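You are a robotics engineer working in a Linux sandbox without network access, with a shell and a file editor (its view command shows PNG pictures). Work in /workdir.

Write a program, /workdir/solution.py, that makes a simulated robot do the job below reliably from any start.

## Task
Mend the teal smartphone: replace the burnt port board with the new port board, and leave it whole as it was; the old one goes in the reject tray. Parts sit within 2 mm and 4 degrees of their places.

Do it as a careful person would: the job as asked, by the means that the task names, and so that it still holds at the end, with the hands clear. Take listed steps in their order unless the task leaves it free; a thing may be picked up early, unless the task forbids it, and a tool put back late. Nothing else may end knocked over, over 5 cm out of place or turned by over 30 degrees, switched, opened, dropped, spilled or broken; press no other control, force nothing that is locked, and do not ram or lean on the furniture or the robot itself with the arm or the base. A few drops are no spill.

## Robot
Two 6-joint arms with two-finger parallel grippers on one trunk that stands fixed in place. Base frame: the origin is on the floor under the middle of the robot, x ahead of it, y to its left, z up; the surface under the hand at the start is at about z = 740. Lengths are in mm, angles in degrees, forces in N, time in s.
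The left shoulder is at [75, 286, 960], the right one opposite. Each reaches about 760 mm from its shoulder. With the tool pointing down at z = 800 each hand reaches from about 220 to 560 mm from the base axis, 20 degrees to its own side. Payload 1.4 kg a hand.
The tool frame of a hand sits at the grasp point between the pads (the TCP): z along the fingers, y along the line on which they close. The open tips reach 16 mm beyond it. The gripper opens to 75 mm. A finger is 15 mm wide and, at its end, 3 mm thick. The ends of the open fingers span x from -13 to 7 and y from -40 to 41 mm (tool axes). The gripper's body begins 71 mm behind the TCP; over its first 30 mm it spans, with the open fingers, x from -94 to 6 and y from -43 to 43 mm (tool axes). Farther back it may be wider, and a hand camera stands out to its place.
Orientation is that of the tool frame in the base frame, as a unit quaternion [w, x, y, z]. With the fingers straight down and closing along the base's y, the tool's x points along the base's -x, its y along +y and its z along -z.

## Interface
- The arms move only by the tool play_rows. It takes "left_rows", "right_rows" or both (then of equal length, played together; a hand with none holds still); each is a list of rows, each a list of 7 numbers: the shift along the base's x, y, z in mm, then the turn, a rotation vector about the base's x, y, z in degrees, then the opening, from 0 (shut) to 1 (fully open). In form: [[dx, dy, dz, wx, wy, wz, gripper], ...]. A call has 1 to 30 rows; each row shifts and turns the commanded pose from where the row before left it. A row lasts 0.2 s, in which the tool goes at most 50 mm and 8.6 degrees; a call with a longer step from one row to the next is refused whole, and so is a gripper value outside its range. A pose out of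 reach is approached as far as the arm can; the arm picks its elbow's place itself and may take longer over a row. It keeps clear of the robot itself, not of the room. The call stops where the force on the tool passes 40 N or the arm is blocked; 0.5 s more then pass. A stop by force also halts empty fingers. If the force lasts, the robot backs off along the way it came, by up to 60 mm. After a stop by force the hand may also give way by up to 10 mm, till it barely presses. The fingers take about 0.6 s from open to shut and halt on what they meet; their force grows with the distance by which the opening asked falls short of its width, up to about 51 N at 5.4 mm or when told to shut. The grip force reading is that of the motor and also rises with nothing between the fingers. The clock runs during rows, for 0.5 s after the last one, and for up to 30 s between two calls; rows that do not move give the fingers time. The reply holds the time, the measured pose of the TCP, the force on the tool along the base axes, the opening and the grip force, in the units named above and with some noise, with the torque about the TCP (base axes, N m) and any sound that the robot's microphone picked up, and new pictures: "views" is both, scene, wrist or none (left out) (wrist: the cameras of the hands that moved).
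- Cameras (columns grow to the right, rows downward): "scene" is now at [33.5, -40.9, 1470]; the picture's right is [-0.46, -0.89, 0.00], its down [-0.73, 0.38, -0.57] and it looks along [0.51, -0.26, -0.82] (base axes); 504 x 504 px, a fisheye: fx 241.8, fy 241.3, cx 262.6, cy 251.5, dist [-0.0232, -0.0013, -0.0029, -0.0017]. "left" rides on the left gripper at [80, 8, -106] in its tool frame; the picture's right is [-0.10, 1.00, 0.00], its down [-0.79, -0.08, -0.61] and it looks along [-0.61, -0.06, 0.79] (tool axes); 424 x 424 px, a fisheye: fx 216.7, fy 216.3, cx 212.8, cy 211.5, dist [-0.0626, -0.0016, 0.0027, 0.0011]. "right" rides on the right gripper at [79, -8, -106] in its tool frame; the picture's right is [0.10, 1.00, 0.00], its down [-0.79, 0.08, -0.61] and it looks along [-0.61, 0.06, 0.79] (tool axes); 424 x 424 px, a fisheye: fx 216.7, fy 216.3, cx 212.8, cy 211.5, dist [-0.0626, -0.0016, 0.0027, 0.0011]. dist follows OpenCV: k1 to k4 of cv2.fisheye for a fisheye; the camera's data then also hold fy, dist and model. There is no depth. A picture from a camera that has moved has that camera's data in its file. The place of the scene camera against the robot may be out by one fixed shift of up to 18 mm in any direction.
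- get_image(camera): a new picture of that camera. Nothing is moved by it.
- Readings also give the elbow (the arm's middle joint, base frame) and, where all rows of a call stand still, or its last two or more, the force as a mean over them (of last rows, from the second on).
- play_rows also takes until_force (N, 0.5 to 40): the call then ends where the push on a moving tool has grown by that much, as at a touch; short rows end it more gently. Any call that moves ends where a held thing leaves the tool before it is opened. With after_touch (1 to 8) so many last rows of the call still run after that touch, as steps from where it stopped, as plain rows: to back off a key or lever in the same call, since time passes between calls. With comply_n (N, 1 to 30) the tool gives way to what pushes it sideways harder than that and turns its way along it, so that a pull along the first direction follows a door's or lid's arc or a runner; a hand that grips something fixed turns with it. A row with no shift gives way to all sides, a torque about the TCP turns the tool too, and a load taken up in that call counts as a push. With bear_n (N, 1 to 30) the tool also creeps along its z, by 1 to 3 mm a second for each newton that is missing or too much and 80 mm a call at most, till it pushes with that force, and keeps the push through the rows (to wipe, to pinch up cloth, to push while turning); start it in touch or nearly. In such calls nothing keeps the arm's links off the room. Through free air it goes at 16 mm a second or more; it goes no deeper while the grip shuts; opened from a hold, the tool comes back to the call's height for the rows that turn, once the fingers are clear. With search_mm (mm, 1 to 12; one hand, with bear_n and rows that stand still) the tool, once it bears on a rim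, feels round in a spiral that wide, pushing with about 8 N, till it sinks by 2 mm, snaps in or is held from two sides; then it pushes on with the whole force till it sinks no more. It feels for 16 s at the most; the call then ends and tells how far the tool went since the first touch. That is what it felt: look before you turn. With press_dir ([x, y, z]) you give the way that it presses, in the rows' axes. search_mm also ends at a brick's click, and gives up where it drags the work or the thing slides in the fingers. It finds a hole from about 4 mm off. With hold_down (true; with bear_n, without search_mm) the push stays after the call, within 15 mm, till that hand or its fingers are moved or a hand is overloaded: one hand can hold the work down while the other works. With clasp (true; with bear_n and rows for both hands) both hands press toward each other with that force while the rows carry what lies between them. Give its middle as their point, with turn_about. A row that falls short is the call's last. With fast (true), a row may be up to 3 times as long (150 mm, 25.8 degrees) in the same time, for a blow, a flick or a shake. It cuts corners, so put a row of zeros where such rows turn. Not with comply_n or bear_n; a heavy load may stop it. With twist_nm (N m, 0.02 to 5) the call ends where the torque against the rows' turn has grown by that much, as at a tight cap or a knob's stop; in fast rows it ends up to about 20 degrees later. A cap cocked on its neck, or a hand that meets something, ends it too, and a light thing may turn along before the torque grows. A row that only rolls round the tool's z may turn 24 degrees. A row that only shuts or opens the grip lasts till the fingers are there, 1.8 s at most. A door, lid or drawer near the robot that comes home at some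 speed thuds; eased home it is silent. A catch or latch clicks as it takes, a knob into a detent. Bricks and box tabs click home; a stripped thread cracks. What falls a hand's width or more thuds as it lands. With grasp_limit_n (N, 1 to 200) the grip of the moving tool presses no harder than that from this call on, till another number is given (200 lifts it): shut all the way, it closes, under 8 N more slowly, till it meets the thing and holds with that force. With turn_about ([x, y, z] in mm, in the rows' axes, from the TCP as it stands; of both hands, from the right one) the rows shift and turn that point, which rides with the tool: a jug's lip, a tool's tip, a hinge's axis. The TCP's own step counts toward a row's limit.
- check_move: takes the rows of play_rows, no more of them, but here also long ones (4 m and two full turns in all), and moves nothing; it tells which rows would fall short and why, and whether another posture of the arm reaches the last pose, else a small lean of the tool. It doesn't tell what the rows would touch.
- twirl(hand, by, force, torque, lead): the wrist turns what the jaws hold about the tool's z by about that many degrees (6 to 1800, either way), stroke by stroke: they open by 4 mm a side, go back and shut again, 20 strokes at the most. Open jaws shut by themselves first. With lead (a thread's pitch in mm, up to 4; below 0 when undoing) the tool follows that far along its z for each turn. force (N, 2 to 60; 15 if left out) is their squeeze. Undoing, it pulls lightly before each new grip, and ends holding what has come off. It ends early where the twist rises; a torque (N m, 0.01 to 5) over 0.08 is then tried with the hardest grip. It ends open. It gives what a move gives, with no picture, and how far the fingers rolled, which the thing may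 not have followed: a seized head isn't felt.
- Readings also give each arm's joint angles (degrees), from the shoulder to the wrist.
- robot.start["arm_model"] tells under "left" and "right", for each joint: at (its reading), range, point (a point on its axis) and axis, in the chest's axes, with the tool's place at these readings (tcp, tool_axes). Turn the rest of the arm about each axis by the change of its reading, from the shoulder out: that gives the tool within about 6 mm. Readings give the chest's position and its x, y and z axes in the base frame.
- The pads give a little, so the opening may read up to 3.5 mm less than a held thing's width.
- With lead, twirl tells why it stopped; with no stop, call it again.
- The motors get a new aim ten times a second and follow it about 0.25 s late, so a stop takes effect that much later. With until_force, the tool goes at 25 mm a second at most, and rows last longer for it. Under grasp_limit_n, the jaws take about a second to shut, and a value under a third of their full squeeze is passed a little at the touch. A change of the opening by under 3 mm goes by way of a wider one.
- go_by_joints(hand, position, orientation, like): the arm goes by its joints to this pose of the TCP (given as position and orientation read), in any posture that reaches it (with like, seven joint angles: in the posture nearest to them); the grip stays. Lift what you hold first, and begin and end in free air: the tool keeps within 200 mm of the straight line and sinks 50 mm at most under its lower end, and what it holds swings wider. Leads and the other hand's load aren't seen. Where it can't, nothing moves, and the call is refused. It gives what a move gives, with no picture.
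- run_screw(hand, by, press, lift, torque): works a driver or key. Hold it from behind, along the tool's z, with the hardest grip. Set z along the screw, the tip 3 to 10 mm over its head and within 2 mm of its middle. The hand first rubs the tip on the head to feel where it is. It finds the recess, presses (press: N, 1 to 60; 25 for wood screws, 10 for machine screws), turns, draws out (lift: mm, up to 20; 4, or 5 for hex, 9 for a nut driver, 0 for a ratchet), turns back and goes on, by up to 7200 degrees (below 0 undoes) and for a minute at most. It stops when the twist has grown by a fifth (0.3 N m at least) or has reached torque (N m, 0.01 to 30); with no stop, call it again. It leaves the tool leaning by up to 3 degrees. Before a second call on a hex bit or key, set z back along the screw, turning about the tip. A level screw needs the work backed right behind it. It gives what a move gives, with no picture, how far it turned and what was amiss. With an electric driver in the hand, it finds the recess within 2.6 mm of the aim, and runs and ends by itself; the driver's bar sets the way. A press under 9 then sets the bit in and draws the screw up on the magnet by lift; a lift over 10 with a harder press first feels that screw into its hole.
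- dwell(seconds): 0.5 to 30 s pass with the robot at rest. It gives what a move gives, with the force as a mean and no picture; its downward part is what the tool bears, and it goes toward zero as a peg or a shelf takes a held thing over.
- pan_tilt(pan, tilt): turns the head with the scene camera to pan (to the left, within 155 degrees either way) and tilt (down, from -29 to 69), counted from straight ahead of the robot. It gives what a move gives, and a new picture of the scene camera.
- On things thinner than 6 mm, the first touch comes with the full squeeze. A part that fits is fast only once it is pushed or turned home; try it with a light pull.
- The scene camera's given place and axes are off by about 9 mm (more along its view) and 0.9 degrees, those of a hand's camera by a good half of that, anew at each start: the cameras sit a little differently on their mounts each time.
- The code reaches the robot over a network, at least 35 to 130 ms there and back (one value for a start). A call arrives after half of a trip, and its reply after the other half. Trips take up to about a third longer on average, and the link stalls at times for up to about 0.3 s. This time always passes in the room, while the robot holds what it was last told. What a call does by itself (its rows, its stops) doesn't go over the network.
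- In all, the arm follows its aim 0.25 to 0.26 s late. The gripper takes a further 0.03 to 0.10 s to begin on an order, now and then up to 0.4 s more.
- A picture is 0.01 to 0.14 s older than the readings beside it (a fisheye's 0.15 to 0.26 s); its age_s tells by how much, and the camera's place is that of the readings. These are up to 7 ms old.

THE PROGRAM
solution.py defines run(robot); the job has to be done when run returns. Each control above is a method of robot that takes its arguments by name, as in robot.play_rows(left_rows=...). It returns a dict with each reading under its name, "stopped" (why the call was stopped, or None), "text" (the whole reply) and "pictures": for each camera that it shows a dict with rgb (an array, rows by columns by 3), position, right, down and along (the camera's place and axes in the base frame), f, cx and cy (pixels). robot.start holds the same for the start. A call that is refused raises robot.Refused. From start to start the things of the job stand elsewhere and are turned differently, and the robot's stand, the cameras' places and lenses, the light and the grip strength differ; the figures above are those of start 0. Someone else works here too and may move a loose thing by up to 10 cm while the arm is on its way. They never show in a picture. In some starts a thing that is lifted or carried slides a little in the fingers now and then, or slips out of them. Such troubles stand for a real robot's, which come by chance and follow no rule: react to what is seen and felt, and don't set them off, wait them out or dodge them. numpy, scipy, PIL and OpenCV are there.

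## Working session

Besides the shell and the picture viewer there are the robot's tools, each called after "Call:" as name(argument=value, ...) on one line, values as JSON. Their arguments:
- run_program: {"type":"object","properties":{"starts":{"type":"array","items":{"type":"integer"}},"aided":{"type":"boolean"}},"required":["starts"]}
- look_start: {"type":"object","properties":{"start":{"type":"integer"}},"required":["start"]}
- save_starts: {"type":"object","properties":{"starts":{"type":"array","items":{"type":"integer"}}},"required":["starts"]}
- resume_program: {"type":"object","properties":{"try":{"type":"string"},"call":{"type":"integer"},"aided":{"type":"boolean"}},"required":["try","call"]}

Start 0 reads:
clock: 0.0
left_position: [266.4, 66.8, 970.4]
left_orientation: [0.005, 0.002, 1.0, 0.0]
left_ft_force: [0.1, 0.7, -0.1]
left_wrist_torque: [0.03, -0.02, -0.02]
left_width: 75.0
left_gripper_force: 0.0
left_joint angles: [43.2, 15.0, 0.0, 89.7, 74.9, 90.4, 43.0]
left_elbow: [123.9, 240.0, 1215.0]
right_position: [331.4, -213.7, 970.3]
right_orientation: [0.002, -0.001, 1.0, 0.005]
right_ft_force: [0.3, 0.3, 0.0]
right_wrist_torque: [0.02, 0.0, 0.0]
right_width: 75.0
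right_gripper_force: 0.0
right_joint angles: [15.1, 11.7, 0.0, 93.8, 74.1, 89.5, 14.9]
right_elbow: [131.0, -281.0, 1217.9]
chest position: [-0.0, -0.1, 959.9]
chest axes: [[1.0, 0.0, 0.0], [0.0, 1.0, 0.0], [0.0, 0.0, 1.0]]
head pan, tilt: [-27.2, 55.3]
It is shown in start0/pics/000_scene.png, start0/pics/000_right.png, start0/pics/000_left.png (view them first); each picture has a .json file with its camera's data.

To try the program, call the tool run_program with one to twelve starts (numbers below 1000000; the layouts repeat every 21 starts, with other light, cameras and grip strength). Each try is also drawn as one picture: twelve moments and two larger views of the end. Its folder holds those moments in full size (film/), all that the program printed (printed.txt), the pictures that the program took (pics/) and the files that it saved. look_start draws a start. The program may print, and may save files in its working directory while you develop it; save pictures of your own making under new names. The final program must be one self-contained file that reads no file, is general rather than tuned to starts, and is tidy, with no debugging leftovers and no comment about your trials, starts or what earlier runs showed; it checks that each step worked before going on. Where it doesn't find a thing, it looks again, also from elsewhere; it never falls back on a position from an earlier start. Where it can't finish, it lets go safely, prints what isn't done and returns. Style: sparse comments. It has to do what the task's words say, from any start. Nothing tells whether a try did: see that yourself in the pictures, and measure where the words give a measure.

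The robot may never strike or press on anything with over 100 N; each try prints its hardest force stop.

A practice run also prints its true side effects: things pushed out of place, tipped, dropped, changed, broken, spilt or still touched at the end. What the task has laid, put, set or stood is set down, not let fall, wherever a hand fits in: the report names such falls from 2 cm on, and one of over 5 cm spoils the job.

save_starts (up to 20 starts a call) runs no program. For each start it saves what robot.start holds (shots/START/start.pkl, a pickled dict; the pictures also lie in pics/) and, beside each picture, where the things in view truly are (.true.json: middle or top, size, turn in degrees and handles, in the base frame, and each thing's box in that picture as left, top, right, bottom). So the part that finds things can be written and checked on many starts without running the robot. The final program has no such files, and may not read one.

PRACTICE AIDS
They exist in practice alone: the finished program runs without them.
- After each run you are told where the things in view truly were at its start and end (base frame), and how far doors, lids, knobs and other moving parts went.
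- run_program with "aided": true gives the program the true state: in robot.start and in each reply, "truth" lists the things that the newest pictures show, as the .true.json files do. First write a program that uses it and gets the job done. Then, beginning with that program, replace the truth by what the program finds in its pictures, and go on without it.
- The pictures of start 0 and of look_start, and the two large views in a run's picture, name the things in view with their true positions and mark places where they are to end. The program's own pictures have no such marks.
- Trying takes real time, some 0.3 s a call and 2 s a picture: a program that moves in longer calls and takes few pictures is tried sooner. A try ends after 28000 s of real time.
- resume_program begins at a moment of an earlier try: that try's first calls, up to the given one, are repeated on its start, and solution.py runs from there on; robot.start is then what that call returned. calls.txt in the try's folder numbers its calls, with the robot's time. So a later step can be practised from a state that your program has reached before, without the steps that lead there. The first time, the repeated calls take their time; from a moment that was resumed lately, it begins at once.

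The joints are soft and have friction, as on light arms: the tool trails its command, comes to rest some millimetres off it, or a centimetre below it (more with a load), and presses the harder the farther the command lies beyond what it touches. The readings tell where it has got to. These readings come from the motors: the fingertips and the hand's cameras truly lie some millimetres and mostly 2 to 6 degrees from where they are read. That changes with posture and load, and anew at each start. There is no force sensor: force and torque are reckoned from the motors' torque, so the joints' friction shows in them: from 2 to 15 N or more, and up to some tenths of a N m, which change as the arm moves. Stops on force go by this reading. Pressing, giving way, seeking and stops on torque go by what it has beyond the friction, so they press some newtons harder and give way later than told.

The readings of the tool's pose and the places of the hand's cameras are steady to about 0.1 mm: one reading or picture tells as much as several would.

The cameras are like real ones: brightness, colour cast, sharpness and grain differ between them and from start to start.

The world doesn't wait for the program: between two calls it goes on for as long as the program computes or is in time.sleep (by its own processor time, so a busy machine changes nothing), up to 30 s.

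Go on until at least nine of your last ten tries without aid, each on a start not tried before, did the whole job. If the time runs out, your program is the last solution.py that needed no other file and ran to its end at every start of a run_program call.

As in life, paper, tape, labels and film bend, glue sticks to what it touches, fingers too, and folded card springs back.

```bash
cd /workdir; ls -laR . | head -50; cat start0/pics/*.json; nproc; free -g; python3 -V
```

```text
.:
total 16
drwxr-xr-x  4 agent agent 4096 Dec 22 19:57 .
drwxr-xr-x 22 root  root  4096 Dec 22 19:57 ..
drwxr-xr-x  2 agent agent 4096 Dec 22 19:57 pics
drwxr-xr-x  3 agent agent 4096 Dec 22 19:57 start0

./pics:
total 8
drwxr-xr-x 2 agent agent 4096 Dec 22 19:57 .
drwxr-xr-x 4 agent agent 4096 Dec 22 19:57 ..

./start0:
total 12
drwxr-xr-x 3 agent agent 4096 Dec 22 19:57 .
drwxr-xr-x 4 agent agent 4096 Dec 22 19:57 ..
drwxr-xr-x 2 agent agent 4096 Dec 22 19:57 pics

./start0/pics:
total 908
drwxr-xr-x 2 agent agent   4096 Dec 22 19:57 .
drwxr-xr-x 3 agent agent   4096 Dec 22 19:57 ..
-rw-r--r-- 1 agent agent    271 Jan  1  1970 000_left.json
-rw-r--r-- 1 agent agent 268555 Jan  1  1970 000_left.png
-rw-r--r-- 1 agent agent    273 Jan  1  1970 000_right.json
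-rw-r--r-- 1 agent agent 265482 Jan  1  1970 000_right.png
-rw-r--r-- 1 agent agent    274 Jan  1  1970 000_scene.json
-rw-r--r-- 1 agent agent 370685 Jan  1  1970 000_scene.png
{"position": [186.2, 74.0, 1075.7], "right": [0.0991, 0.9951, 0.0017], "down": [0.7806, -0.0788, 0.6201], "along": [0.6171, -0.06, -0.7845], "f": 216.7, "cx": 212.8, "cy": 211.5, "fy": 216.3, "dist": [-0.0626, -0.0016, 0.0027, 0.0011], "model": "fisheye", "age_s": 0.238}{"position": [252.2, -222.7, 1076.8], "right": [-0.1019, 0.9947, 0.0099], "down": [0.785, 0.0743, 0.6151], "along": [0.6112, 0.0704, -0.7884], "f": 216.7, "cx": 212.8, "cy": 211.5, "fy": 216.3, "dist": [-0.0626, -0.0016, 0.0027, 0.0011], "model": "fisheye", "age_s": 0.186}{"position": [33.5, -40.9, 1470.0], "right": [-0.4578, -0.889, 0.0], "down": [-0.7308, 0.3764, -0.5694], "along": [0.5062, -0.2607, -0.8221], "f": 241.8, "cx": 262.6, "cy": 251.5, "fy": 241.3, "dist": [-0.0232, -0.0013, -0.0029, -0.0017], "model": "fisheye", "age_s": 0.205}2
               total        used        free      shared  buff/cache   available
Mem:               3           0           3           0           0           3
Swap:              0           0           0
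Python 3.13.15
```

View /workdir/start0/pics/000_scene.png

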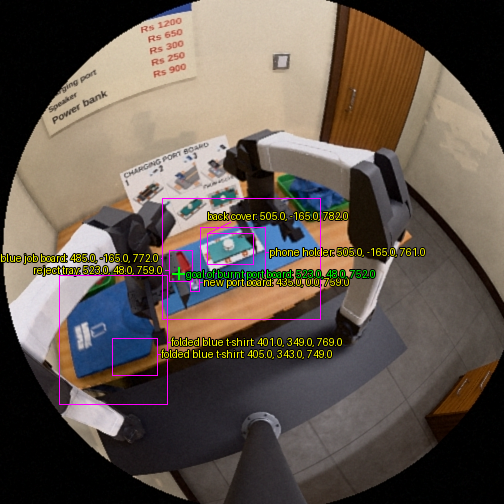

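View /workdir/start0/pics/000_right.png

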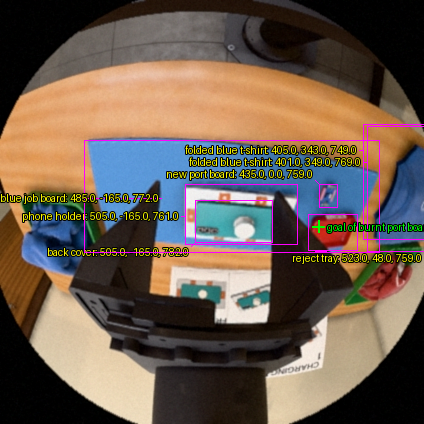

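View /workdir/start0/pics/000_left.png

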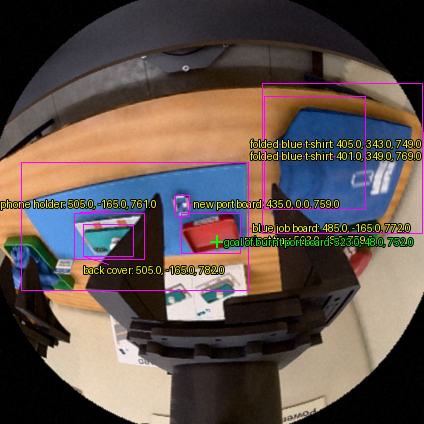

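Call:
save_starts(starts=[0,1,2,3,4,5,6,7,8,9,10,11,12,13,14,15,16,17,18,19])

```text
shots/0: start.pkl, pics/000_scene.true.json, pics/000_right.true.json, pics/000_left.true.json
shots/1: start.pkl, pics/000_scene.true.json, pics/000_right.true.json, pics/000_left.true.json
shots/2: start.pkl, pics/000_scene.true.json, pics/000_right.true.json, pics/000_left.true.json
shots/3: start.pkl, pics/000_scene.true.json, pics/000_right.true.json, pics/000_left.true.json
shots/4: start.pkl, pics/000_scene.true.json, pics/000_right.true.json, pics/000_left.true.json
shots/5: start.pkl, pics/000_scene.true.json, pics/000_right.true.json, pics/000_left.true.json
shots/6: start.pkl, pics/000_scene.true.json, pics/000_right.true.json, pics/000_left.true.json
shots/7: start.pkl, pics/000_scene.true.json, pics/000_right.true.json, pics/000_left.true.json
shots/8: start.pkl, pics/000_scene.true.json, pics/000_right.true.json, pics/000_left.true.json
shots/9: start.pkl, pics/000_scene.true.json, pics/000_right.true.json, pics/000_left.true.json
shots/10: start.pkl, pics/000_scene.true.json, pics/000_right.true.json, pics/000_left.true.json
shots/11: start.pkl, pics/000_scene.true.json, pics/000_right.true.json, pics/000_left.true.json
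shots/12: start.pkl, pics/000_scene.true.json, pics/000_right.true.json, pics/000_left.true.json
shots/13: start.pkl, pics/000_scene.true.json, pics/000_right.true.json, pics/000_left.true.json
shots/14: start.pkl, pics/000_scene.true.json, pics/000_right.true.json, pics/000_left.true.json
shots/15: start.pkl, pics/000_scene.true.json, pics/000_right.true.json, pics/000_left.true.json
shots/16: start.pkl, pics/000_scene.true.json, pics/000_right.true.json, pics/000_left.true.json
shots/17: start.pkl, pics/000_scene.true.json, pics/000_right.true.json, pics/000_left.true.json
shots/18: start.pkl, pics/000_scene.true.json, pics/000_right.true.json, pics/000_left.true.json
shots/19: start.pkl, pics/000_scene.true.json, pics/000_right.true.json, pics/000_left.true.json
```

Call:
look_start(start=1)

```text
clock: 0.0
left_position: [322.4, 85.7, 971.8]
left_orientation: [0.003, 0.003, 1.0, -0.01]
left_ft_force: [0.2, 0.0, -0.9]
left_wrist_torque: [-0.01, 0.01, -0.01]
left_width: 75.0
left_gripper_force: 0.0
left_joint angles: [34.7, 21.8, 0.0, 80.3, 77.0, 89.3, 34.4]
left_elbow: [157.0, 233.1, 1204.9]
right_position: [305.0, -127.7, 970.8]
right_orientation: [-0.008, -0.002, 1.0, -0.001]
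right_ft_force: [0.1, -0.4, -0.9]
right_wrist_torque: [0.02, -0.01, 0.0]
right_width: 75.0
right_gripper_force: 0.1
right_joint angles: [30.6, 14.9, 0.0, 89.9, 76.0, 89.7, 30.5]
right_elbow: [135.8, -255.1, 1215.0]
chest position: [0.1, 0.0, 959.9]
chest axes: [[1.0, 0.0, 0.0], [0.0, 1.0, 0.0], [0.0, 0.0, 1.0]]
head pan, tilt: [6.4, 40.8]
pictures: runs/002_start1/pics/000_scene.png, runs/002_start1/pics/000_right.png, runs/002_start1/pics/000_left.png
```

```bash
cd /workdir; ls -R shots/0 runs; python3 - <<'E'
import json,pickle
for c in ['scene','right','left']:
    print(c); 
    d=json.load(open(f'shots/0/pics/000_{c}.true.json'))
    if isinstance(d,list):
        for x in d: print(x)
    else: print(d)
s=pickle.load(open('shots/0/start.pkl','rb'))
for k,v in s.items():
    if k=='pictures':
        for c,p in v.items(): print(c,{a:(b if a!='rgb' else b.shape) for a,b in p.items()})
    else: print(k,':',v)
E
pip list 2>/dev/null
```

```text
runs:
002_start1

runs/002_start1:
pics

runs/002_start1/pics:
000_left.json
000_left.png
000_right.json
000_right.png
000_scene.json
000_scene.png

shots/0:
pics
start.pkl

shots/0/pics:
000_left.json
000_left.png
000_left.true.json
000_right.json
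000_right.png
000_right.true.json
000_scene.json
000_scene.png
000_scene.true.json
scene
{'time_s': 0.0, 'things': [{'name': 'new port board', 'centre': [435.0, 0.0, 759.0], 'size': [20.0, 46.0, 3.0], 'yaw': -90.0, 'tilt': 0, 'foot_top_z': [757.0, 760.0], 'box': [190, 276, 199, 291]}, {'name': 'back cover', 'centre': [505.0, -165.0, 782.0], 'size': [160.0, 75.0, 29.0], 'yaw': -90.0, 'tilt': 0, 'foot_top_z': [767.0, 796.0], 'box': [207, 233, 253, 264]}, {'name': 'scrap', 'top': [523.0, 48.0, 752.0], 'size': [104.0, 79.0], 'yaw': -80.0}, {'name': 'phone holder', 'centre': [505.0, -165.0, 761.0], 'size': [200.0, 115.0, 25.0], 'yaw': -90.0, 'tilt': 0, 'foot_top_z': [748.0, 773.0], 'box': [200, 227, 265, 273]}, {'name': 'blue job board', 'centre': [485.0, -165.0, 772.0], 'size': [580.0, 235.0, 64.0], 'yaw': -90.0, 'tilt': 0, 'foot_top_z': [740.0, 804.0], 'box': [162, 198, 320, 319]}, {'name': 'reject tray', 'centre': [523.0, 48.0, 759.0], 'size': [110.0, 85.0, 22.0], 'yaw': -80.0, 'tilt': 0, 'foot_top_z': [748.0, 770.0], 'box': [169, 250, 192, 281]}, {'name': 'folded blue t-shirt', 'centre': [401.0, 349.0, 769.0], 'size': [286.0, 372.0, 20.0], 'yaw': -179.0, 'tilt': 0, 'foot_top_z': [760.0, 779.0], 'box': [59, 275, 167, 404]}, {'name': 'folded blue t-shirt', 'centre': [405.0, 343.0, 749.0], 'size': [286.0, 372.0, 20.0], 'yaw': 179.0, 'tilt': 0, 'foot_top_z': [736.0, 762.0], 'box': [112, 338, 157, 375]}]}
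right
{'time_s': 0.0, 'things': [{'name': 'new port board', 'centre': [435.0, 0.0, 759.0], 'size': [20.0, 46.0, 3.0], 'yaw': -90.0, 'tilt': 0, 'foot_top_z': [757.0, 760.0], 'box': [319, 184, 337, 207]}, {'name': 'back cover', 'centre': [505.0, -165.0, 782.0], 'size': [160.0, 75.0, 29.0], 'yaw': -90.0, 'tilt': 0, 'foot_top_z': [767.0, 796.0], 'box': [195, 200, 272, 242]}, {'name': 'scrap', 'top': [523.0, 48.0, 752.0], 'size': [104.0, 79.0], 'yaw': -80.0}, {'name': 'phone holder', 'centre': [505.0, -165.0, 761.0], 'size': [200.0, 115.0, 25.0], 'yaw': -90.0, 'tilt': 0, 'foot_top_z': [748.0, 773.0], 'box': [185, 184, 297, 244]}, {'name': 'blue job board', 'centre': [485.0, -165.0, 772.0], 'size': [580.0, 235.0, 64.0], 'yaw': -90.0, 'tilt': 0, 'foot_top_z': [740.0, 804.0], 'box': [84, 140, 379, 252]}, {'name': 'reject tray', 'centre': [523.0, 48.0, 759.0], 'size': [110.0, 85.0, 22.0], 'yaw': -80.0, 'tilt': 0, 'foot_top_z': [748.0, 770.0], 'box': [308, 214, 357, 250]}, {'name': 'folded blue t-shirt', 'centre': [401.0, 349.0, 769.0], 'size': [286.0, 372.0, 20.0], 'yaw': -179.0, 'tilt': 0, 'foot_top_z': [760.0, 779.0], 'box': [367, 126, 439, 251]}, {'name': 'folded blue t-shirt', 'centre': [405.0, 343.0, 749.0], 'size': [286.0, 372.0, 20.0], 'yaw': 179.0, 'tilt': 0, 'foot_top_z': [736.0, 762.0], 'box': [363, 124, 426, 239]}]}
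left
{'time_s': 0.0, 'things': [{'name': 'new port board', 'centre': [435.0, 0.0, 759.0], 'size': [20.0, 46.0, 3.0], 'yaw': -90.0, 'tilt': 0, 'foot_top_z': [757.0, 760.0], 'box': [175, 195, 189, 216]}, {'name': 'back cover', 'centre': [505.0, -165.0, 782.0], 'size': [160.0, 75.0, 29.0], 'yaw': -90.0, 'tilt': 0, 'foot_top_z': [767.0, 796.0], 'box': [83, 224, 133, 256]}, {'name': 'scrap', 'top': [523.0, 48.0, 752.0], 'size': [104.0, 79.0], 'yaw': -80.0}, {'name': 'phone holder', 'centre': [505.0, -165.0, 761.0], 'size': [200.0, 115.0, 25.0], 'yaw': -90.0, 'tilt': 0, 'foot_top_z': [748.0, 773.0], 'box': [74, 213, 144, 259]}, {'name': 'blue job board', 'centre': [485.0, -165.0, 772.0], 'size': [580.0, 235.0, 64.0], 'yaw': -90.0, 'tilt': 0, 'foot_top_z': [740.0, 804.0], 'box': [21, 162, 248, 290]}, {'name': 'reject tray', 'centre': [523.0, 48.0, 759.0], 'size': [110.0, 85.0, 22.0], 'yaw': -80.0, 'tilt': 0, 'foot_top_z': [748.0, 770.0], 'box': [181, 213, 240, 253]}, {'name': 'folded blue t-shirt', 'centre': [401.0, 349.0, 769.0], 'size': [286.0, 372.0, 20.0], 'yaw': -179.0, 'tilt': 0, 'foot_top_z': [760.0, 779.0], 'box': [262, 83, 422, 233]}, {'name': 'folded blue t-shirt', 'centre': [405.0, 343.0, 749.0], 'size': [286.0, 372.0, 20.0], 'yaw': 179.0, 'tilt': 0, 'foot_top_z': [736.0, 762.0], 'box': [264, 96, 365, 209]}]}
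stopped : None
text : clock: 0.0
left_position: [266.4, 66.8, 970.4]
left_orientation: [0.005, 0.002, 1.0, 0.0]
left_ft_force: [0.1, 0.7, -0.1]
left_wrist_torque: [0.03, -0.02, -0.02]
left_width: 75.0
left_gripper_force: 0.0
left_joint angles: [43.2, 15.0, 0.0, 89.7, 74.9, 90.4, 43.0]
left_elbow: [123.9, 240.0, 1215.0]
right_position: [331.4, -213.7, 970.3]
right_orientation: [0.002, -0.001, 1.0, 0.005]
right_ft_force: [0.3, 0.3, 0.0]
right_wrist_torque: [0.02, 0.0, 0.0]
right_width: 75.0
right_gripper_force: 0.0
right_joint angles: [15.1, 11.7, 0.0, 93.8, 74.1, 89.5, 14.9]
right_elbow: [131.0, -281.0, 1217.9]
chest position: [-0.0, -0.1, 959.9]
chest axes: [[1.0, 0.0, 0.0], [0.0, 1.0, 0.0], [0.0, 0.0, 1.0]]
head pan, tilt: [-27.2, 55.3]
clock : 0.0
left_position : [266.4, 66.8, 970.4]
left_orientation : [0.005, 0.002, 1.0, 0.0]
left_ft_force : [0.1, 0.7, -0.1]
left_wrist_torque : [0.03, -0.02, -0.02]
left_width : 75.0
left_gripper_force : 0.0
left_joint angles : [43.2, 15.0, 0.0, 89.7, 74.9, 90.4, 43.0]
left_elbow : [123.9, 240.0, 1215.0]
right_position : [331.4, -213.7, 970.3]
right_orientation : [0.002, -0.001, 1.0, 0.005]
right_ft_force : [0.3, 0.3, 0.0]
right_wrist_torque : [0.02, 0.0, 0.0]
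right_width : 75.0
right_gripper_force : 0.0
right_joint angles : [15.1, 11.7, 0.0, 93.8, 74.1, 89.5, 14.9]
right_elbow : [131.0, -281.0, 1217.9]
chest position : [-0.0, -0.1, 959.9]
chest axes : [[1.0, 0.0, 0.0], [0.0, 1.0, 0.0], [0.0, 0.0, 1.0]]
head pan, tilt : [-27.2, 55.3]
scene {'position': array([  33.5,  -40.9, 1470. ]), 'right': array([-0.4578, -0.889 ,  0.    ]), 'down': array([-0.7308,  0.3764, -0.5694]), 'along': array([ 0.5062, -0.2607, -0.8221]), 'f': 241.8, 'cx': 262.6, 'cy': 251.5, 'fy': 241.3, 'dist': array([-0.0232, -0.0013, -0.0029, -0.0017]), 'model': 'fisheye', 'age_s': 0.205, 'rgb': (504, 504, 3)}
right {'position': array([ 252.2, -222.7, 1076.8]), 'right': array([-0.1019,  0.9947,  0.0099]), 'down': array([0.785 , 0.0743, 0.6151]), 'along': array([ 0.6112,  0.0704, -0.7884]), 'f': 216.7, 'cx': 212.8, 'cy': 211.5, 'fy': 216.3, 'dist': array([-0.0626, -0.0016,  0.0027,  0.0011]), 'model': 'fisheye', 'age_s': 0.186, 'rgb': (424, 424, 3)}
left {'position': array([ 186.2,   74. , 1075.7]), 'right': array([0.0991, 0.9951, 0.0017]), 'down': array([ 0.7806, -0.0788,  0.6201]), 'along': array([ 0.6171, -0.06  , -0.7845]), 'f': 216.7, 'cx': 212.8, 'cy': 211.5, 'fy': 216.3, 'dist': array([-0.0626, -0.0016,  0.0027,  0.0011]), 'model': 'fisheye', 'age_s': 0.238, 'rgb': (424, 424, 3)}
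arm_model : {'left': {'at': [43.21, 14.97, 0.0, 89.68, 74.92, 90.43, 43.01], 'range': [[-148.0, 173.0], [-88.0, 118.0], [0.0, 0.0], [2.0, 175.0], [-88.0, 88.0], [2.0, 178.0], [-118.0, 118.0]], 'point': [[60.0, 300.0, -40.9], [74.6, 286.3, 0.0], [74.6, 286.3, 0.0], [124.3, 239.6, 255.0], [308.1, 66.9, 251.1], [337.3, 39.5, 177.4], [308.9, 66.6, 141.8]], 'axis': [[0.0, 0.0, -1.0], [0.6847, 0.7289, 0.0], [0.0, 0.0, 0.0], [0.6847, 0.7289, 0.0], [0.6847, 0.7289, 0.0], [0.7288, -0.6846, 0.0075], [-0.0106, -0.0003, 0.9999]], 'slides': [False, False, False, False, False, False, False], 'tcp': [266.3, 66.8, 10.4], 'tool_axes': [[-0.9999, 0.0035, -0.0106], [0.0035, 1.0, 0.0004], [0.0106, 0.0003, -0.9999]]}, 'right': {'at': [15.06, 11.72, 0.0, 93.82, 74.13, 89.49, 14.92], 'range': [[-148.0, 173.0], [-88.0, 118.0], [0.0, 0.0], [2.0, 175.0], [-88.0, 88.0], [2.0, 178.0], [-118.0, 118.0]], 'point': [[60.0, -300.0, -40.9], [79.3, -294.8, 0.0], [79.3, -294.8, 0.0], [131.1, -280.8, 258.5], [374.6, -215.3, 250.6], [413.1, -205.0, 176.9], [375.1, -214.9, 141.3]], 'axis': [[0.0, 0.0, 1.0], [-0.2598, 0.9657, 0.0], [0.0, 0.0, 0.0], [-0.2598, 0.9657, 0.0], [-0.2598, 0.9657, 0.0], [-0.9656, -0.2598, -0.0057], [0.0032, 0.0101, -0.9999]], 'slides': [False, False, False, False, False, False, False], 'tcp': [331.5, -213.7, 10.2], 'tool_axes': [[-1.0, -0.0025, -0.0032], [-0.0025, 0.9999, 0.0101], [0.0032, 0.0101, -0.9999]]}}
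```

View /workdir/runs/002_start1/pics/000_scene.png

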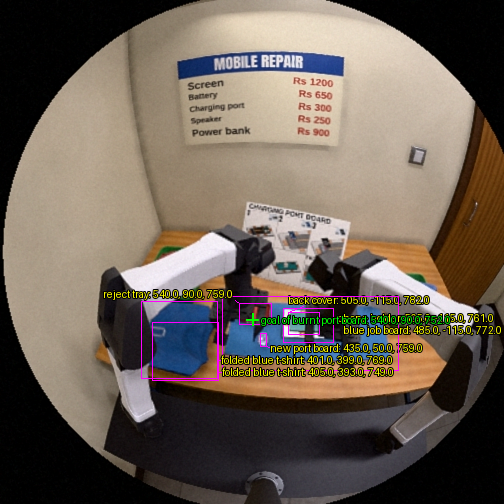

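```bash
cd /workdir; python3 - <<'E'
import json,pickle
import numpy as np
for i in range(20):
    th={}
    for c in ['scene','right','left']:
        d=json.load(open(f'shots/{i}/pics/000_{c}.true.json'))
        for x in d['things']:
            if 'shirt' in x['name'] or x['name']=='scrap': continue
            th[x['name']]=(x.get('centre'),x['size'],x['yaw'])
    s=pickle.load(open(f'shots/{i}/start.pkl','rb'))
    print(i,s['head pan, tilt'], s['left_position'], s['right_position'])
    for k in sorted(th): print('    ',k,th[k])
E
pip list 2>/dev/null; python3 -c "import cv2,scipy,numpy;print(cv2.__version__,scipy.__version__,numpy.__version__)"; which gcc g++ cc
```

```text
0 [-27.2, 55.3] [266.4, 66.8, 970.4] [331.4, -213.7, 970.3]
     back cover ([505.0, -165.0, 782.0], [160.0, 75.0, 29.0], -90.0)
     blue job board ([485.0, -165.0, 772.0], [580.0, 235.0, 64.0], -90.0)
     new port board ([435.0, 0.0, 759.0], [20.0, 46.0, 3.0], -90.0)
     phone holder ([505.0, -165.0, 761.0], [200.0, 115.0, 25.0], -90.0)
     reject tray ([523.0, 48.0, 759.0], [110.0, 85.0, 22.0], -80.0)
1 [6.4, 40.8] [322.4, 85.7, 971.8] [305.0, -127.7, 970.8]
     back cover ([505.0, -115.0, 782.0], [160.0, 75.0, 29.0], -90.0)
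     blue job board ([485.0, -115.0, 772.0], [580.0, 235.0, 64.0], -90.0)
     new port board ([435.0, 50.0, 759.0], [20.0, 46.0, 3.0], -90.0)
     phone holder ([505.0, -115.0, 761.0], [200.0, 115.0, 25.0], -90.0)
     reject tray ([540.0, 90.0, 759.0], [110.0, 85.0, 22.0], -90.0)
2 [13.3, 52.2] [345.1, 191.4, 970.2] [320.0, -91.3, 970.0]
     back cover ([455.0, -65.0, 782.0], [160.0, 75.0, 29.0], -90.0)
     blue job board ([435.0, -65.0, 772.0], [580.0, 235.0, 64.0], -90.0)
     new port board ([385.0, 100.0, 759.0], [20.0, 46.0, 3.0], -90.0)
     phone holder ([455.0, -65.0, 761.0], [200.0, 115.0, 25.0], -90.0)
     phone repair leaflet ([710.0, -15.0, 873.0], [420.0, 193.0, 265.0], -82.0)
     reject tray ([490.0, 140.0, 759.0], [110.0, 85.0, 22.0], -90.0)
3 [-4.9, 42.2] [310.9, 122.2, 970.2] [308.4, -126.1, 970.5]
     back cover ([455.0, -115.0, 782.0], [160.0, 75.0, 29.0], -90.0)
     blue job board ([435.0, -115.0, 772.0], [580.0, 235.0, 64.0], -90.0)
     new port board ([385.0, 50.0, 759.0], [20.0, 46.0, 3.0], -90.0)
     phone holder ([455.0, -115.0, 761.0], [200.0, 115.0, 25.0], -90.0)
     phone repair leaflet ([718.0, -31.0, 873.0], [420.0, 193.0, 265.0], -78.0)
     reject tray ([490.0, 90.0, 759.0], [110.0, 85.0, 22.0], -90.0)
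4 [-4.1, 68.8] [297.0, 153.0, 971.6] [262.8, -70.5, 970.6]
     back cover ([455.0, -65.0, 782.0], [160.0, 75.0, 29.0], -90.0)
     blue job board ([435.0, -65.0, 772.0], [580.0, 235.0, 64.0], -90.0)
     new port board ([385.0, 100.0, 759.0], [20.0, 46.0, 3.0], -90.0)
     phone holder ([455.0, -65.0, 761.0], [200.0, 115.0, 25.0], -90.0)
     reject tray ([490.0, 140.0, 759.0], [110.0, 85.0, 22.0], -90.0)
5 [1.4, 50.8] [265.3, 60.6, 971.6] [335.8, -206.4, 970.2]
     back cover ([405.0, -115.0, 782.0], [160.0, 75.0, 29.0], -90.0)
     blue job board ([385.0, -115.0, 772.0], [580.0, 235.0, 64.0], -90.0)
     new port board ([335.0, 50.0, 759.0], [20.0, 46.0, 3.0], -90.0)
     phone holder ([405.0, -115.0, 761.0], [200.0, 115.0, 25.0], -90.0)
     phone repair leaflet ([691.0, -18.0, 873.0], [420.0, 193.0, 265.0], -90.0)
     reject tray ([440.0, 90.0, 759.0], [110.0, 85.0, 22.0], -90.0)
     wash tub ([521.0, -545.0, 762.0], [240.0, 265.0, 45.0], 90.0)
6 [-27.1, 65.3] [249.2, 106.7, 1017.6] [297.5, -150.3, 1019.6]
     back cover ([505.0, -115.0, 782.0], [160.0, 75.0, 29.0], -90.0)
     blue job board ([485.0, -115.0, 772.0], [580.0, 235.0, 64.0], -90.0)
     new port board ([435.0, 50.0, 759.0], [20.0, 46.0, 3.0], -90.0)
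     phone holder ([505.0, -115.0, 761.0], [200.0, 115.0, 25.0], -90.0)
     reject tray ([540.0, 90.0, 759.0], [110.0, 85.0, 22.0], -90.0)
7 [-17.0, 68.8] [271.8, 33.9, 971.4] [334.6, -206.8, 973.7]
     back cover ([455.0, -165.0, 782.0], [160.0, 75.0, 29.0], -90.0)
     blue job board ([435.0, -165.0, 772.0], [580.0, 235.0, 64.0], -90.0)
     new port board ([385.0, 0.0, 759.0], [20.0, 46.0, 3.0], -90.0)
     phone holder ([455.0, -165.0, 761.0], [200.0, 115.0, 25.0], -90.0)
     phone repair leaflet ([710.0, -45.0, 873.0], [420.0, 193.0, 265.0], -102.0)
     reject tray ([476.0, 20.0, 759.0], [110.0, 85.0, 22.0], -104.0)
8 [-6.9, 68.8] [266.9, 54.9, 971.1] [338.8, -272.6, 970.3]
     back cover ([455.0, -215.0, 782.0], [160.0, 75.0, 29.0], -90.0)
     blue job board ([435.0, -215.0, 772.0], [580.0, 235.0, 64.0], -90.0)
     new port board ([385.0, -50.0, 759.0], [20.0, 46.0, 3.0], -90.0)
     phone holder ([455.0, -215.0, 761.0], [200.0, 115.0, 25.0], -90.0)
     reject tray ([490.0, -10.0, 759.0], [110.0, 85.0, 22.0], -90.0)
9 [18.2, 60.5] [300.5, 145.4, 970.2] [311.9, -122.3, 970.3]
     back cover ([405.0, -65.0, 782.0], [160.0, 75.0, 29.0], -90.0)
     blue job board ([385.0, -65.0, 772.0], [580.0, 235.0, 64.0], -90.0)
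     new port board ([335.0, 100.0, 759.0], [20.0, 46.0, 3.0], -90.0)
     phone holder ([405.0, -65.0, 761.0], [200.0, 115.0, 25.0], -90.0)
     phone repair leaflet ([699.0, -11.0, 873.0], [420.0, 193.0, 265.0], -88.0)
     reject tray ([440.0, 140.0, 759.0], [110.0, 85.0, 22.0], -90.0)
10 [-45.1, 68.8] [267.1, 52.3, 1005.1] [299.4, -257.6, 1025.8]
     back cover ([405.0, -215.0, 782.0], [160.0, 75.0, 29.0], -90.0)
     blue job board ([385.0, -215.0, 772.0], [580.0, 235.0, 64.0], -90.0)
     new port board ([335.0, -50.0, 759.0], [20.0, 46.0, 3.0], -90.0)
     phone holder ([405.0, -215.0, 761.0], [200.0, 115.0, 25.0], -90.0)
     phone repair leaflet ([681.0, -141.0, 873.0], [420.0, 193.0, 265.0], -103.0)
     reject tray ([440.0, -10.0, 759.0], [110.0, 85.0, 22.0], -90.0)
11 [17.7, 39.7] [289.1, 167.1, 1025.2] [304.3, -133.9, 970.2]
     back cover ([455.0, -65.0, 782.0], [160.0, 75.0, 29.0], -90.0)
     blue job board ([435.0, -65.0, 772.0], [580.0, 235.0, 64.0], -90.0)
     new port board ([385.0, 100.0, 759.0], [20.0, 46.0, 3.0], -90.0)
     phone holder ([455.0, -65.0, 761.0], [200.0, 115.0, 25.0], -90.0)
     reject tray ([490.0, 140.0, 759.0], [110.0, 85.0, 22.0], -90.0)
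12 [27.6, 68.8] [304.0, 136.0, 990.9] [298.0, -149.9, 970.0]
     back cover ([455.0, -115.0, 782.0], [160.0, 75.0, 29.0], -90.0)
     blue job board ([435.0, -115.0, 772.0], [580.0, 235.0, 64.0], -90.0)
     new port board ([385.0, 50.0, 759.0], [20.0, 46.0, 3.0], -90.0)
     phone holder ([455.0, -115.0, 761.0], [200.0, 115.0, 25.0], -90.0)
     reject tray ([490.0, 90.0, 759.0], [110.0, 85.0, 22.0], -90.0)
13 [-43.6, 57.8] [265.3, 71.1, 970.4] [312.8, -238.7, 970.0]
     back cover ([405.0, -165.0, 782.0], [160.0, 75.0, 29.0], -90.0)
     blue job board ([385.0, -165.0, 772.0], [580.0, 235.0, 64.0], -90.0)
     new port board ([335.0, 0.0, 759.0], [20.0, 46.0, 3.0], -90.0)
     phone holder ([405.0, -165.0, 761.0], [200.0, 115.0, 25.0], -90.0)
     phone repair leaflet ([698.0, -69.0, 873.0], [420.0, 193.0, 265.0], -87.0)
     reject tray ([440.0, 40.0, 759.0], [110.0, 85.0, 22.0], -90.0)
14 [6.4, 51.2] [309.0, 122.5, 971.2] [319.9, -102.2, 970.4]
     back cover ([405.0, -65.0, 782.0], [160.0, 75.0, 29.0], -90.0)
     blue job board ([385.0, -65.0, 772.0], [580.0, 235.0, 64.0], -90.0)
     new port board ([335.0, 100.0, 759.0], [20.0, 46.0, 3.0], -90.0)
     phone holder ([405.0, -65.0, 761.0], [200.0, 115.0, 25.0], -90.0)
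     phone repair leaflet ([669.0, 64.0, 873.0], [420.0, 193.0, 265.0], -77.0)
     reject tray ([440.0, 140.0, 759.0], [110.0, 85.0, 22.0], -90.0)
15 [-8.0, 68.8] [269.5, 49.6, 970.5] [321.5, -228.9, 1013.3]
     back cover ([455.0, -215.0, 782.0], [160.0, 75.0, 29.0], -90.0)
     blue job board ([435.0, -215.0, 772.0], [580.0, 235.0, 64.0], -90.0)
     new port board ([385.0, -50.0, 759.0], [20.0, 46.0, 3.0], -90.0)
     phone holder ([455.0, -215.0, 761.0], [200.0, 115.0, 25.0], -90.0)
     phone repair leaflet ([693.0, -183.0, 873.0], [420.0, 193.0, 265.0], -87.0)
     reject tray ([490.0, -10.0, 759.0], [110.0, 85.0, 22.0], -90.0)
16 [-8.9, 34.3] [269.7, 45.2, 971.1] [293.2, -159.2, 990.7]
     back cover ([505.0, -165.0, 782.0], [160.0, 75.0, 29.0], -90.0)
     blue job board ([485.0, -165.0, 772.0], [580.0, 235.0, 64.0], -90.0)
     new port board ([435.0, 0.0, 759.0], [20.0, 46.0, 3.0], -90.0)
     phone holder ([505.0, -165.0, 761.0], [200.0, 115.0, 25.0], -90.0)
     reject tray ([540.0, 40.0, 759.0], [110.0, 85.0, 22.0], -90.0)
17 [0.9, 68.8] [273.2, 28.8, 971.7] [297.8, -257.5, 1004.5]
     back cover ([455.0, -215.0, 782.0], [160.0, 75.0, 29.0], -90.0)
     blue job board ([435.0, -215.0, 772.0], [580.0, 235.0, 64.0], -90.0)
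     new port board ([385.0, -50.0, 759.0], [20.0, 46.0, 3.0], -90.0)
     phone holder ([455.0, -215.0, 761.0], [200.0, 115.0, 25.0], -90.0)
     reject tray ([490.0, -10.0, 759.0], [110.0, 85.0, 22.0], -90.0)
18 [-32.5, 44.9] [261.0, 68.1, 970.6] [304.4, -133.6, 970.0]
     back cover ([505.0, -115.0, 782.0], [160.0, 75.0, 29.0], -90.0)
     blue job board ([485.0, -115.0, 772.0], [580.0, 235.0, 64.0], -90.0)
     new port board ([435.0, 50.0, 759.0], [20.0, 46.0, 3.0], -90.0)
     phone holder ([505.0, -115.0, 761.0], [200.0, 115.0, 25.0], -90.0)
     reject tray ([540.0, 90.0, 759.0], [110.0, 85.0, 22.0], -90.0)
19 [-0.2, 56.7] [263.4, 67.7, 970.9] [322.1, -228.4, 1009.3]
     back cover ([405.0, -165.0, 782.0], [160.0, 75.0, 29.0], -90.0)
     blue job board ([385.0, -165.0, 772.0], [580.0, 235.0, 64.0], -90.0)
     new port board ([335.0, 0.0, 759.0], [20.0, 46.0, 3.0], -90.0)
     phone holder ([405.0, -165.0, 761.0], [200.0, 115.0, 25.0], -90.0)
     phone repair leaflet ([705.0, -130.0, 873.0], [420.0, 193.0, 265.0], -82.0)
     reject tray ([440.0, 40.0, 759.0], [110.0, 85.0, 22.0], -90.0)
4.12.0 1.16.1 2.3.5which: no gcc in (/usr/local/sbin:/usr/local/bin:/usr/sbin:/usr/bin:/sbin:/bin)
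which: no g++ in (/usr/local/sbin:/usr/local/bin:/usr/sbin:/usr/bin:/sbin:/bin)
which: no cc in (/usr/local/sbin:/usr/local/bin:/usr/sbin:/usr/bin:/sbin:/bin)
```

```bash
cd /workdir; mkdir -p tmp; python3 - <<'E'
import pickle,cv2,numpy as np
ims=[]
for i in range(20):
    s=pickle.load(open(f'shots/{i}/start.pkl','rb'))
    ims.append(cv2.resize(s['pictures']['scene']['rgb'][90:420,90:420],(400,400),interpolation=cv2.INTER_CUBIC))
m=np.vstack([np.hstack(ims[r*5:r*5+5]) for r in range(4)])
cv2.imwrite('tmp/a.png',m[...,::-1])
E
```

```text
(no output)
```

View /workdir/tmp/a.png

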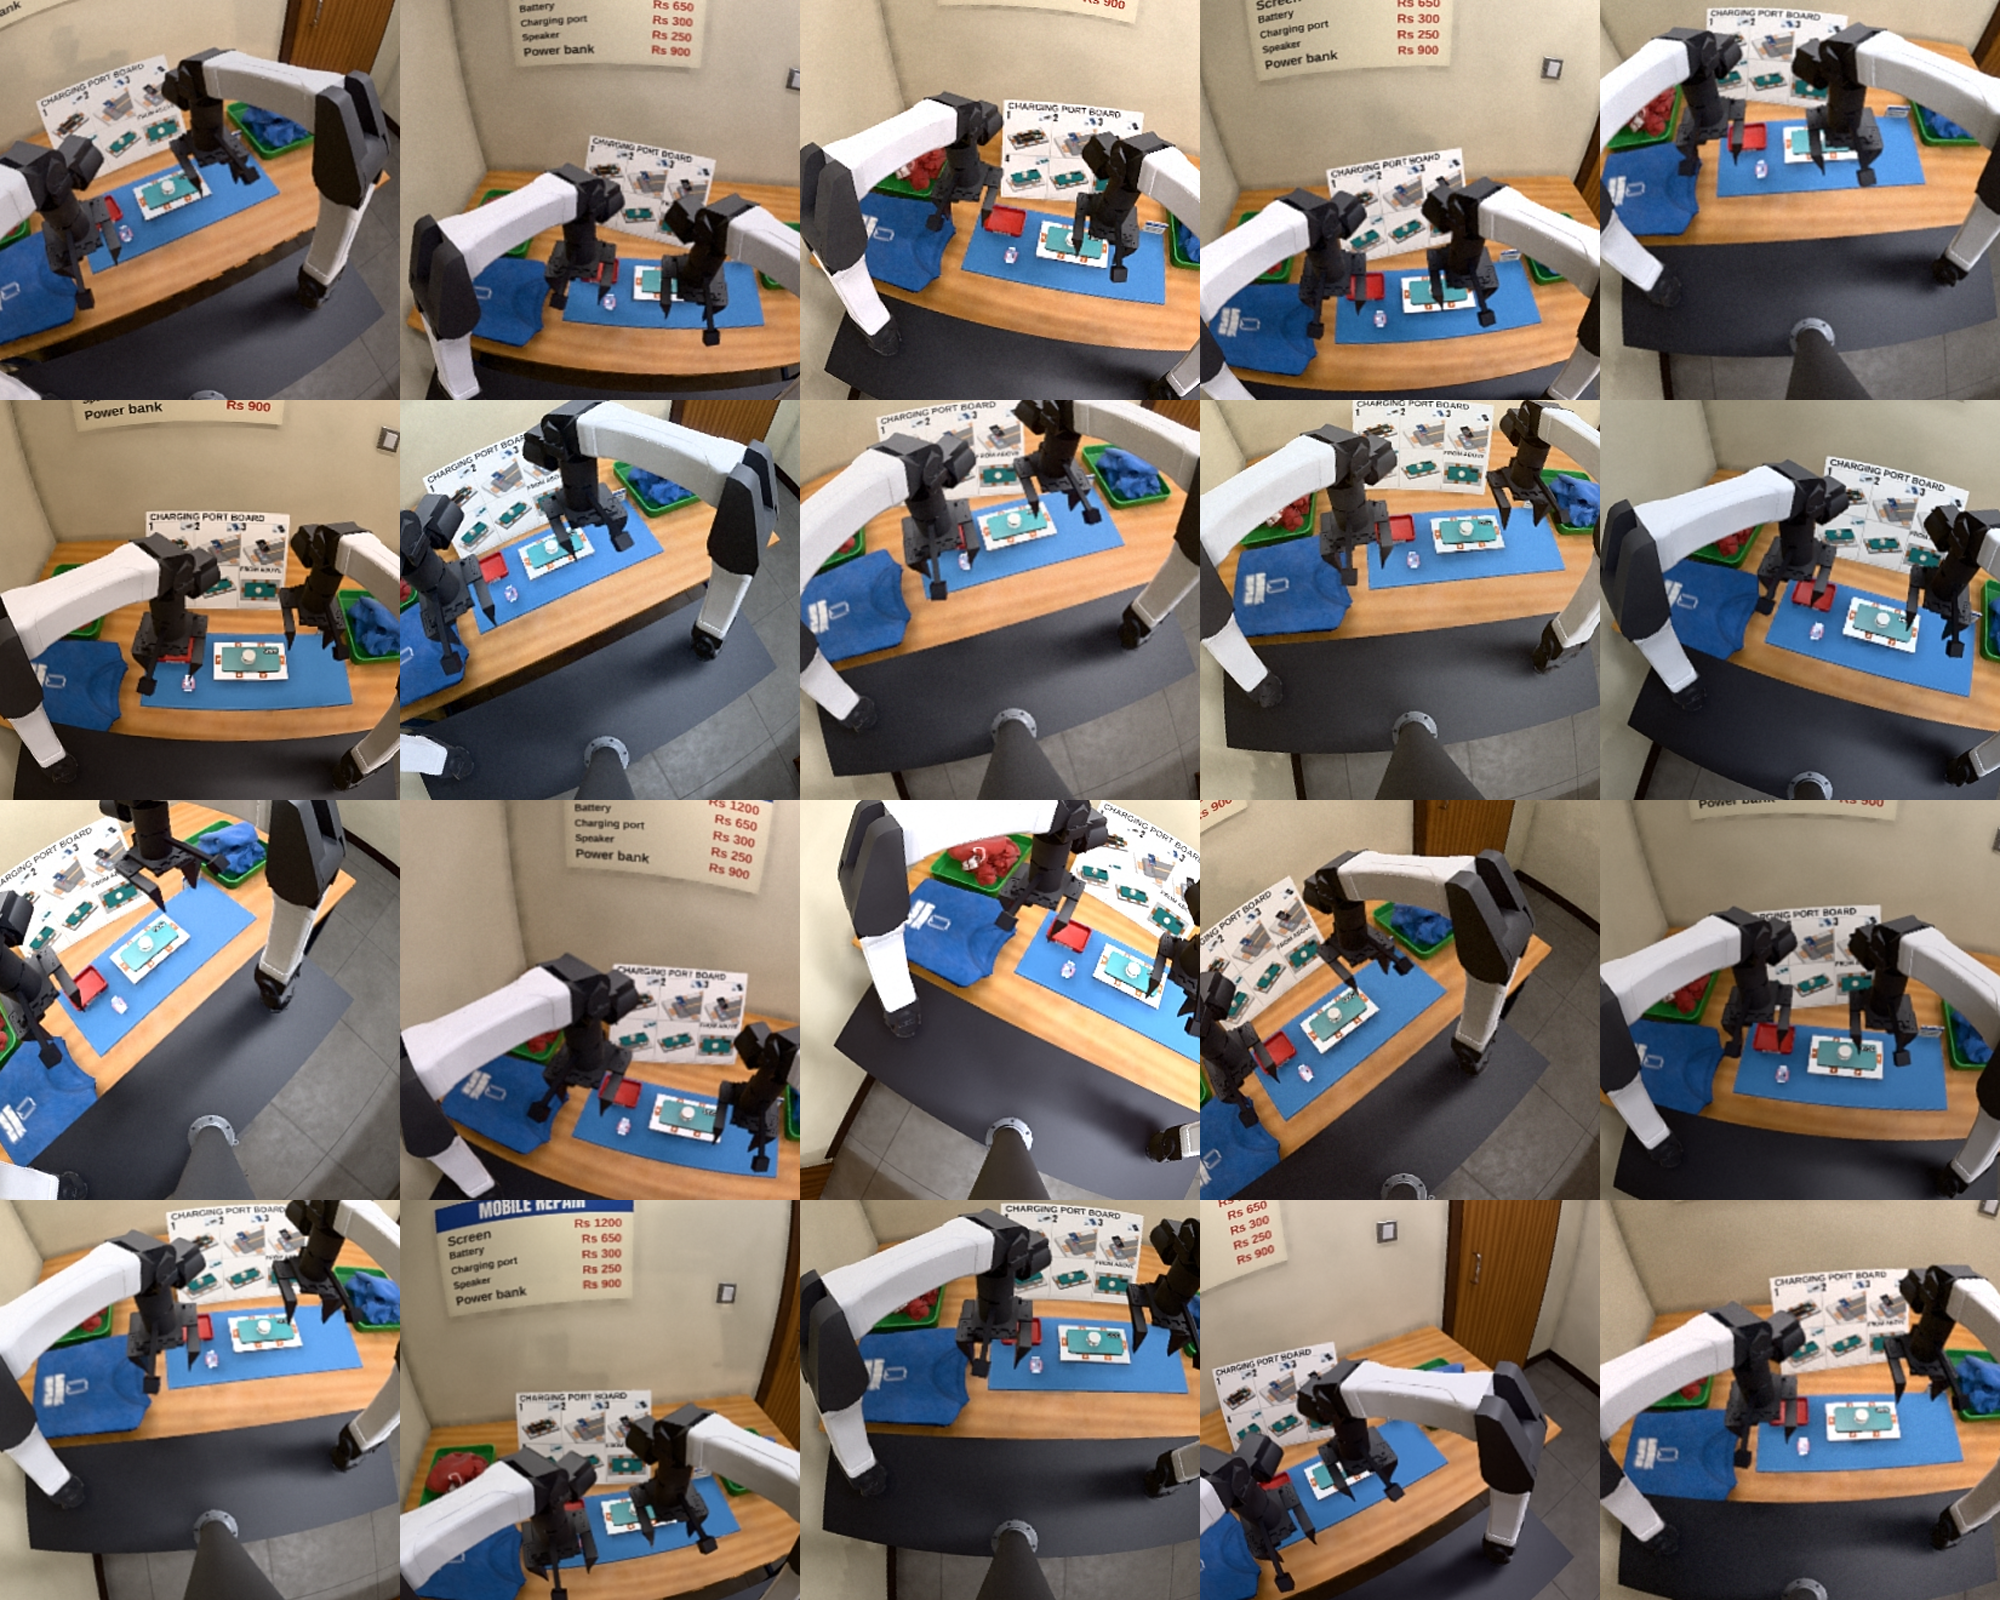

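```bash
cd /workdir; mkdir -p dev; cat > dev/base.py <<'E'
import numpy as np, cv2, pickle, json
from scipy.spatial.transform import Rotation as Rot
DOWN = np.diag([-1.0, 1.0, -1.0])
def rv(v): return Rot.from_rotvec(np.radians(np.asarray(v, float))).as_matrix()
def q2R(q): return Rot.from_quat([q[1], q[2], q[3], q[0]]).as_matrix()
def logR(R): return np.degrees(Rot.from_matrix(R).as_rotvec())
LOG = []
class Arm:
    def __init__(s, robot, hand):
        s.r, s.h = robot, hand
        s.last = robot.start
        s.p = np.array(robot.start[hand + '_position'], float)
        s.R = q2R(robot.start[hand + '_orientation'])
        s.g = 1.0
    def pos(s): return np.array(s.last[s.h + '_position'], float)
    def rot(s): return q2R(s.last[s.h + '_orientation'])
    def play(s, rows, **kw):
        rep = s.r.play_rows(**{s.h + '_rows': [[float(x) for x in r] for r in rows]}, **kw)
        s.last = rep
        return rep
    def go(s, p=None, R=None, g=None, step=30, still=0, **kw):
        p = s.p if p is None else np.array(p, float)
        R = s.R if R is None else R
        if g is not None: s.g = g
        d = p - s.p; w = logR(R @ s.R.T)
        n = max(1, int(np.ceil(max(np.linalg.norm(d) / step, np.linalg.norm(w) / 7))))
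        rows = [list(d / n) + list(w / n) + [s.g]] * n + [[0] * 6 + [s.g]] * still
        while len(rows) > 30:
            s.play(rows[:30], **kw); rows = rows[30:]
        rep = s.play(rows, **kw)
        s.p, s.R = p, R
        s.say()
        return rep
    def say(s, tag=''):
        r = s.last; h = s.h
        print(tag, h, 't', r['clock'], 'cmd', s.p.round(1), 'err', (s.pos() - s.p).round(1), 'rerr', logR(s.rot() @ s.R.T).round(1), 'F', r[h + '_ft_force'], 'w', r[h + '_width'], r[h+'_gripper_force'], r['stopped'], flush=True)
    def shot(s, tag, cam=None):
        rep = s.r.get_image(camera=cam or s.h)
        LOG.append((tag, rep))
        return rep
def dump(): pickle.dump(LOG, open('log.pkl', 'wb'))
E
cat > dev/e1.py <<'E'
def run(robot):
    R, L = Arm(robot, 'right'), Arm(robot, 'left')
    print(robot.start.get('truth'))
    L.go([280, 300, 1000])
    print(L.last['text'])
    R.go([330,-300,1000])
    r = robot.pan_tilt(pan=0, tilt=45); LOG.append(('scene', r))
    for y in (-150, -20, 100):
        for z,t in ((970, 60), (860, 55)):
            R.go([560 if z>900 else 540, y, z], rv([0, -t, 0]) @ DOWN, still=3)
            print(R.shot('leaf')['text'])
    R.go([400, -20, 900], DOWN, still=3)
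    for p in ([335, 50, 830], [335, 50, 790], [370,50,790], [440, 90, 850], [405, -115, 900], [440, -115, 830], [440, -60, 830], [440, -170, 830], [450, -340, 850]):
        if p[1]==-115 and p[2]==900: R.go([440,90,900])
        R.go(p, still=3)
        R.shot('obj')
    dump()
E
cat dev/base.py dev/e1.py > solution.py
```

```text
(no output)
```

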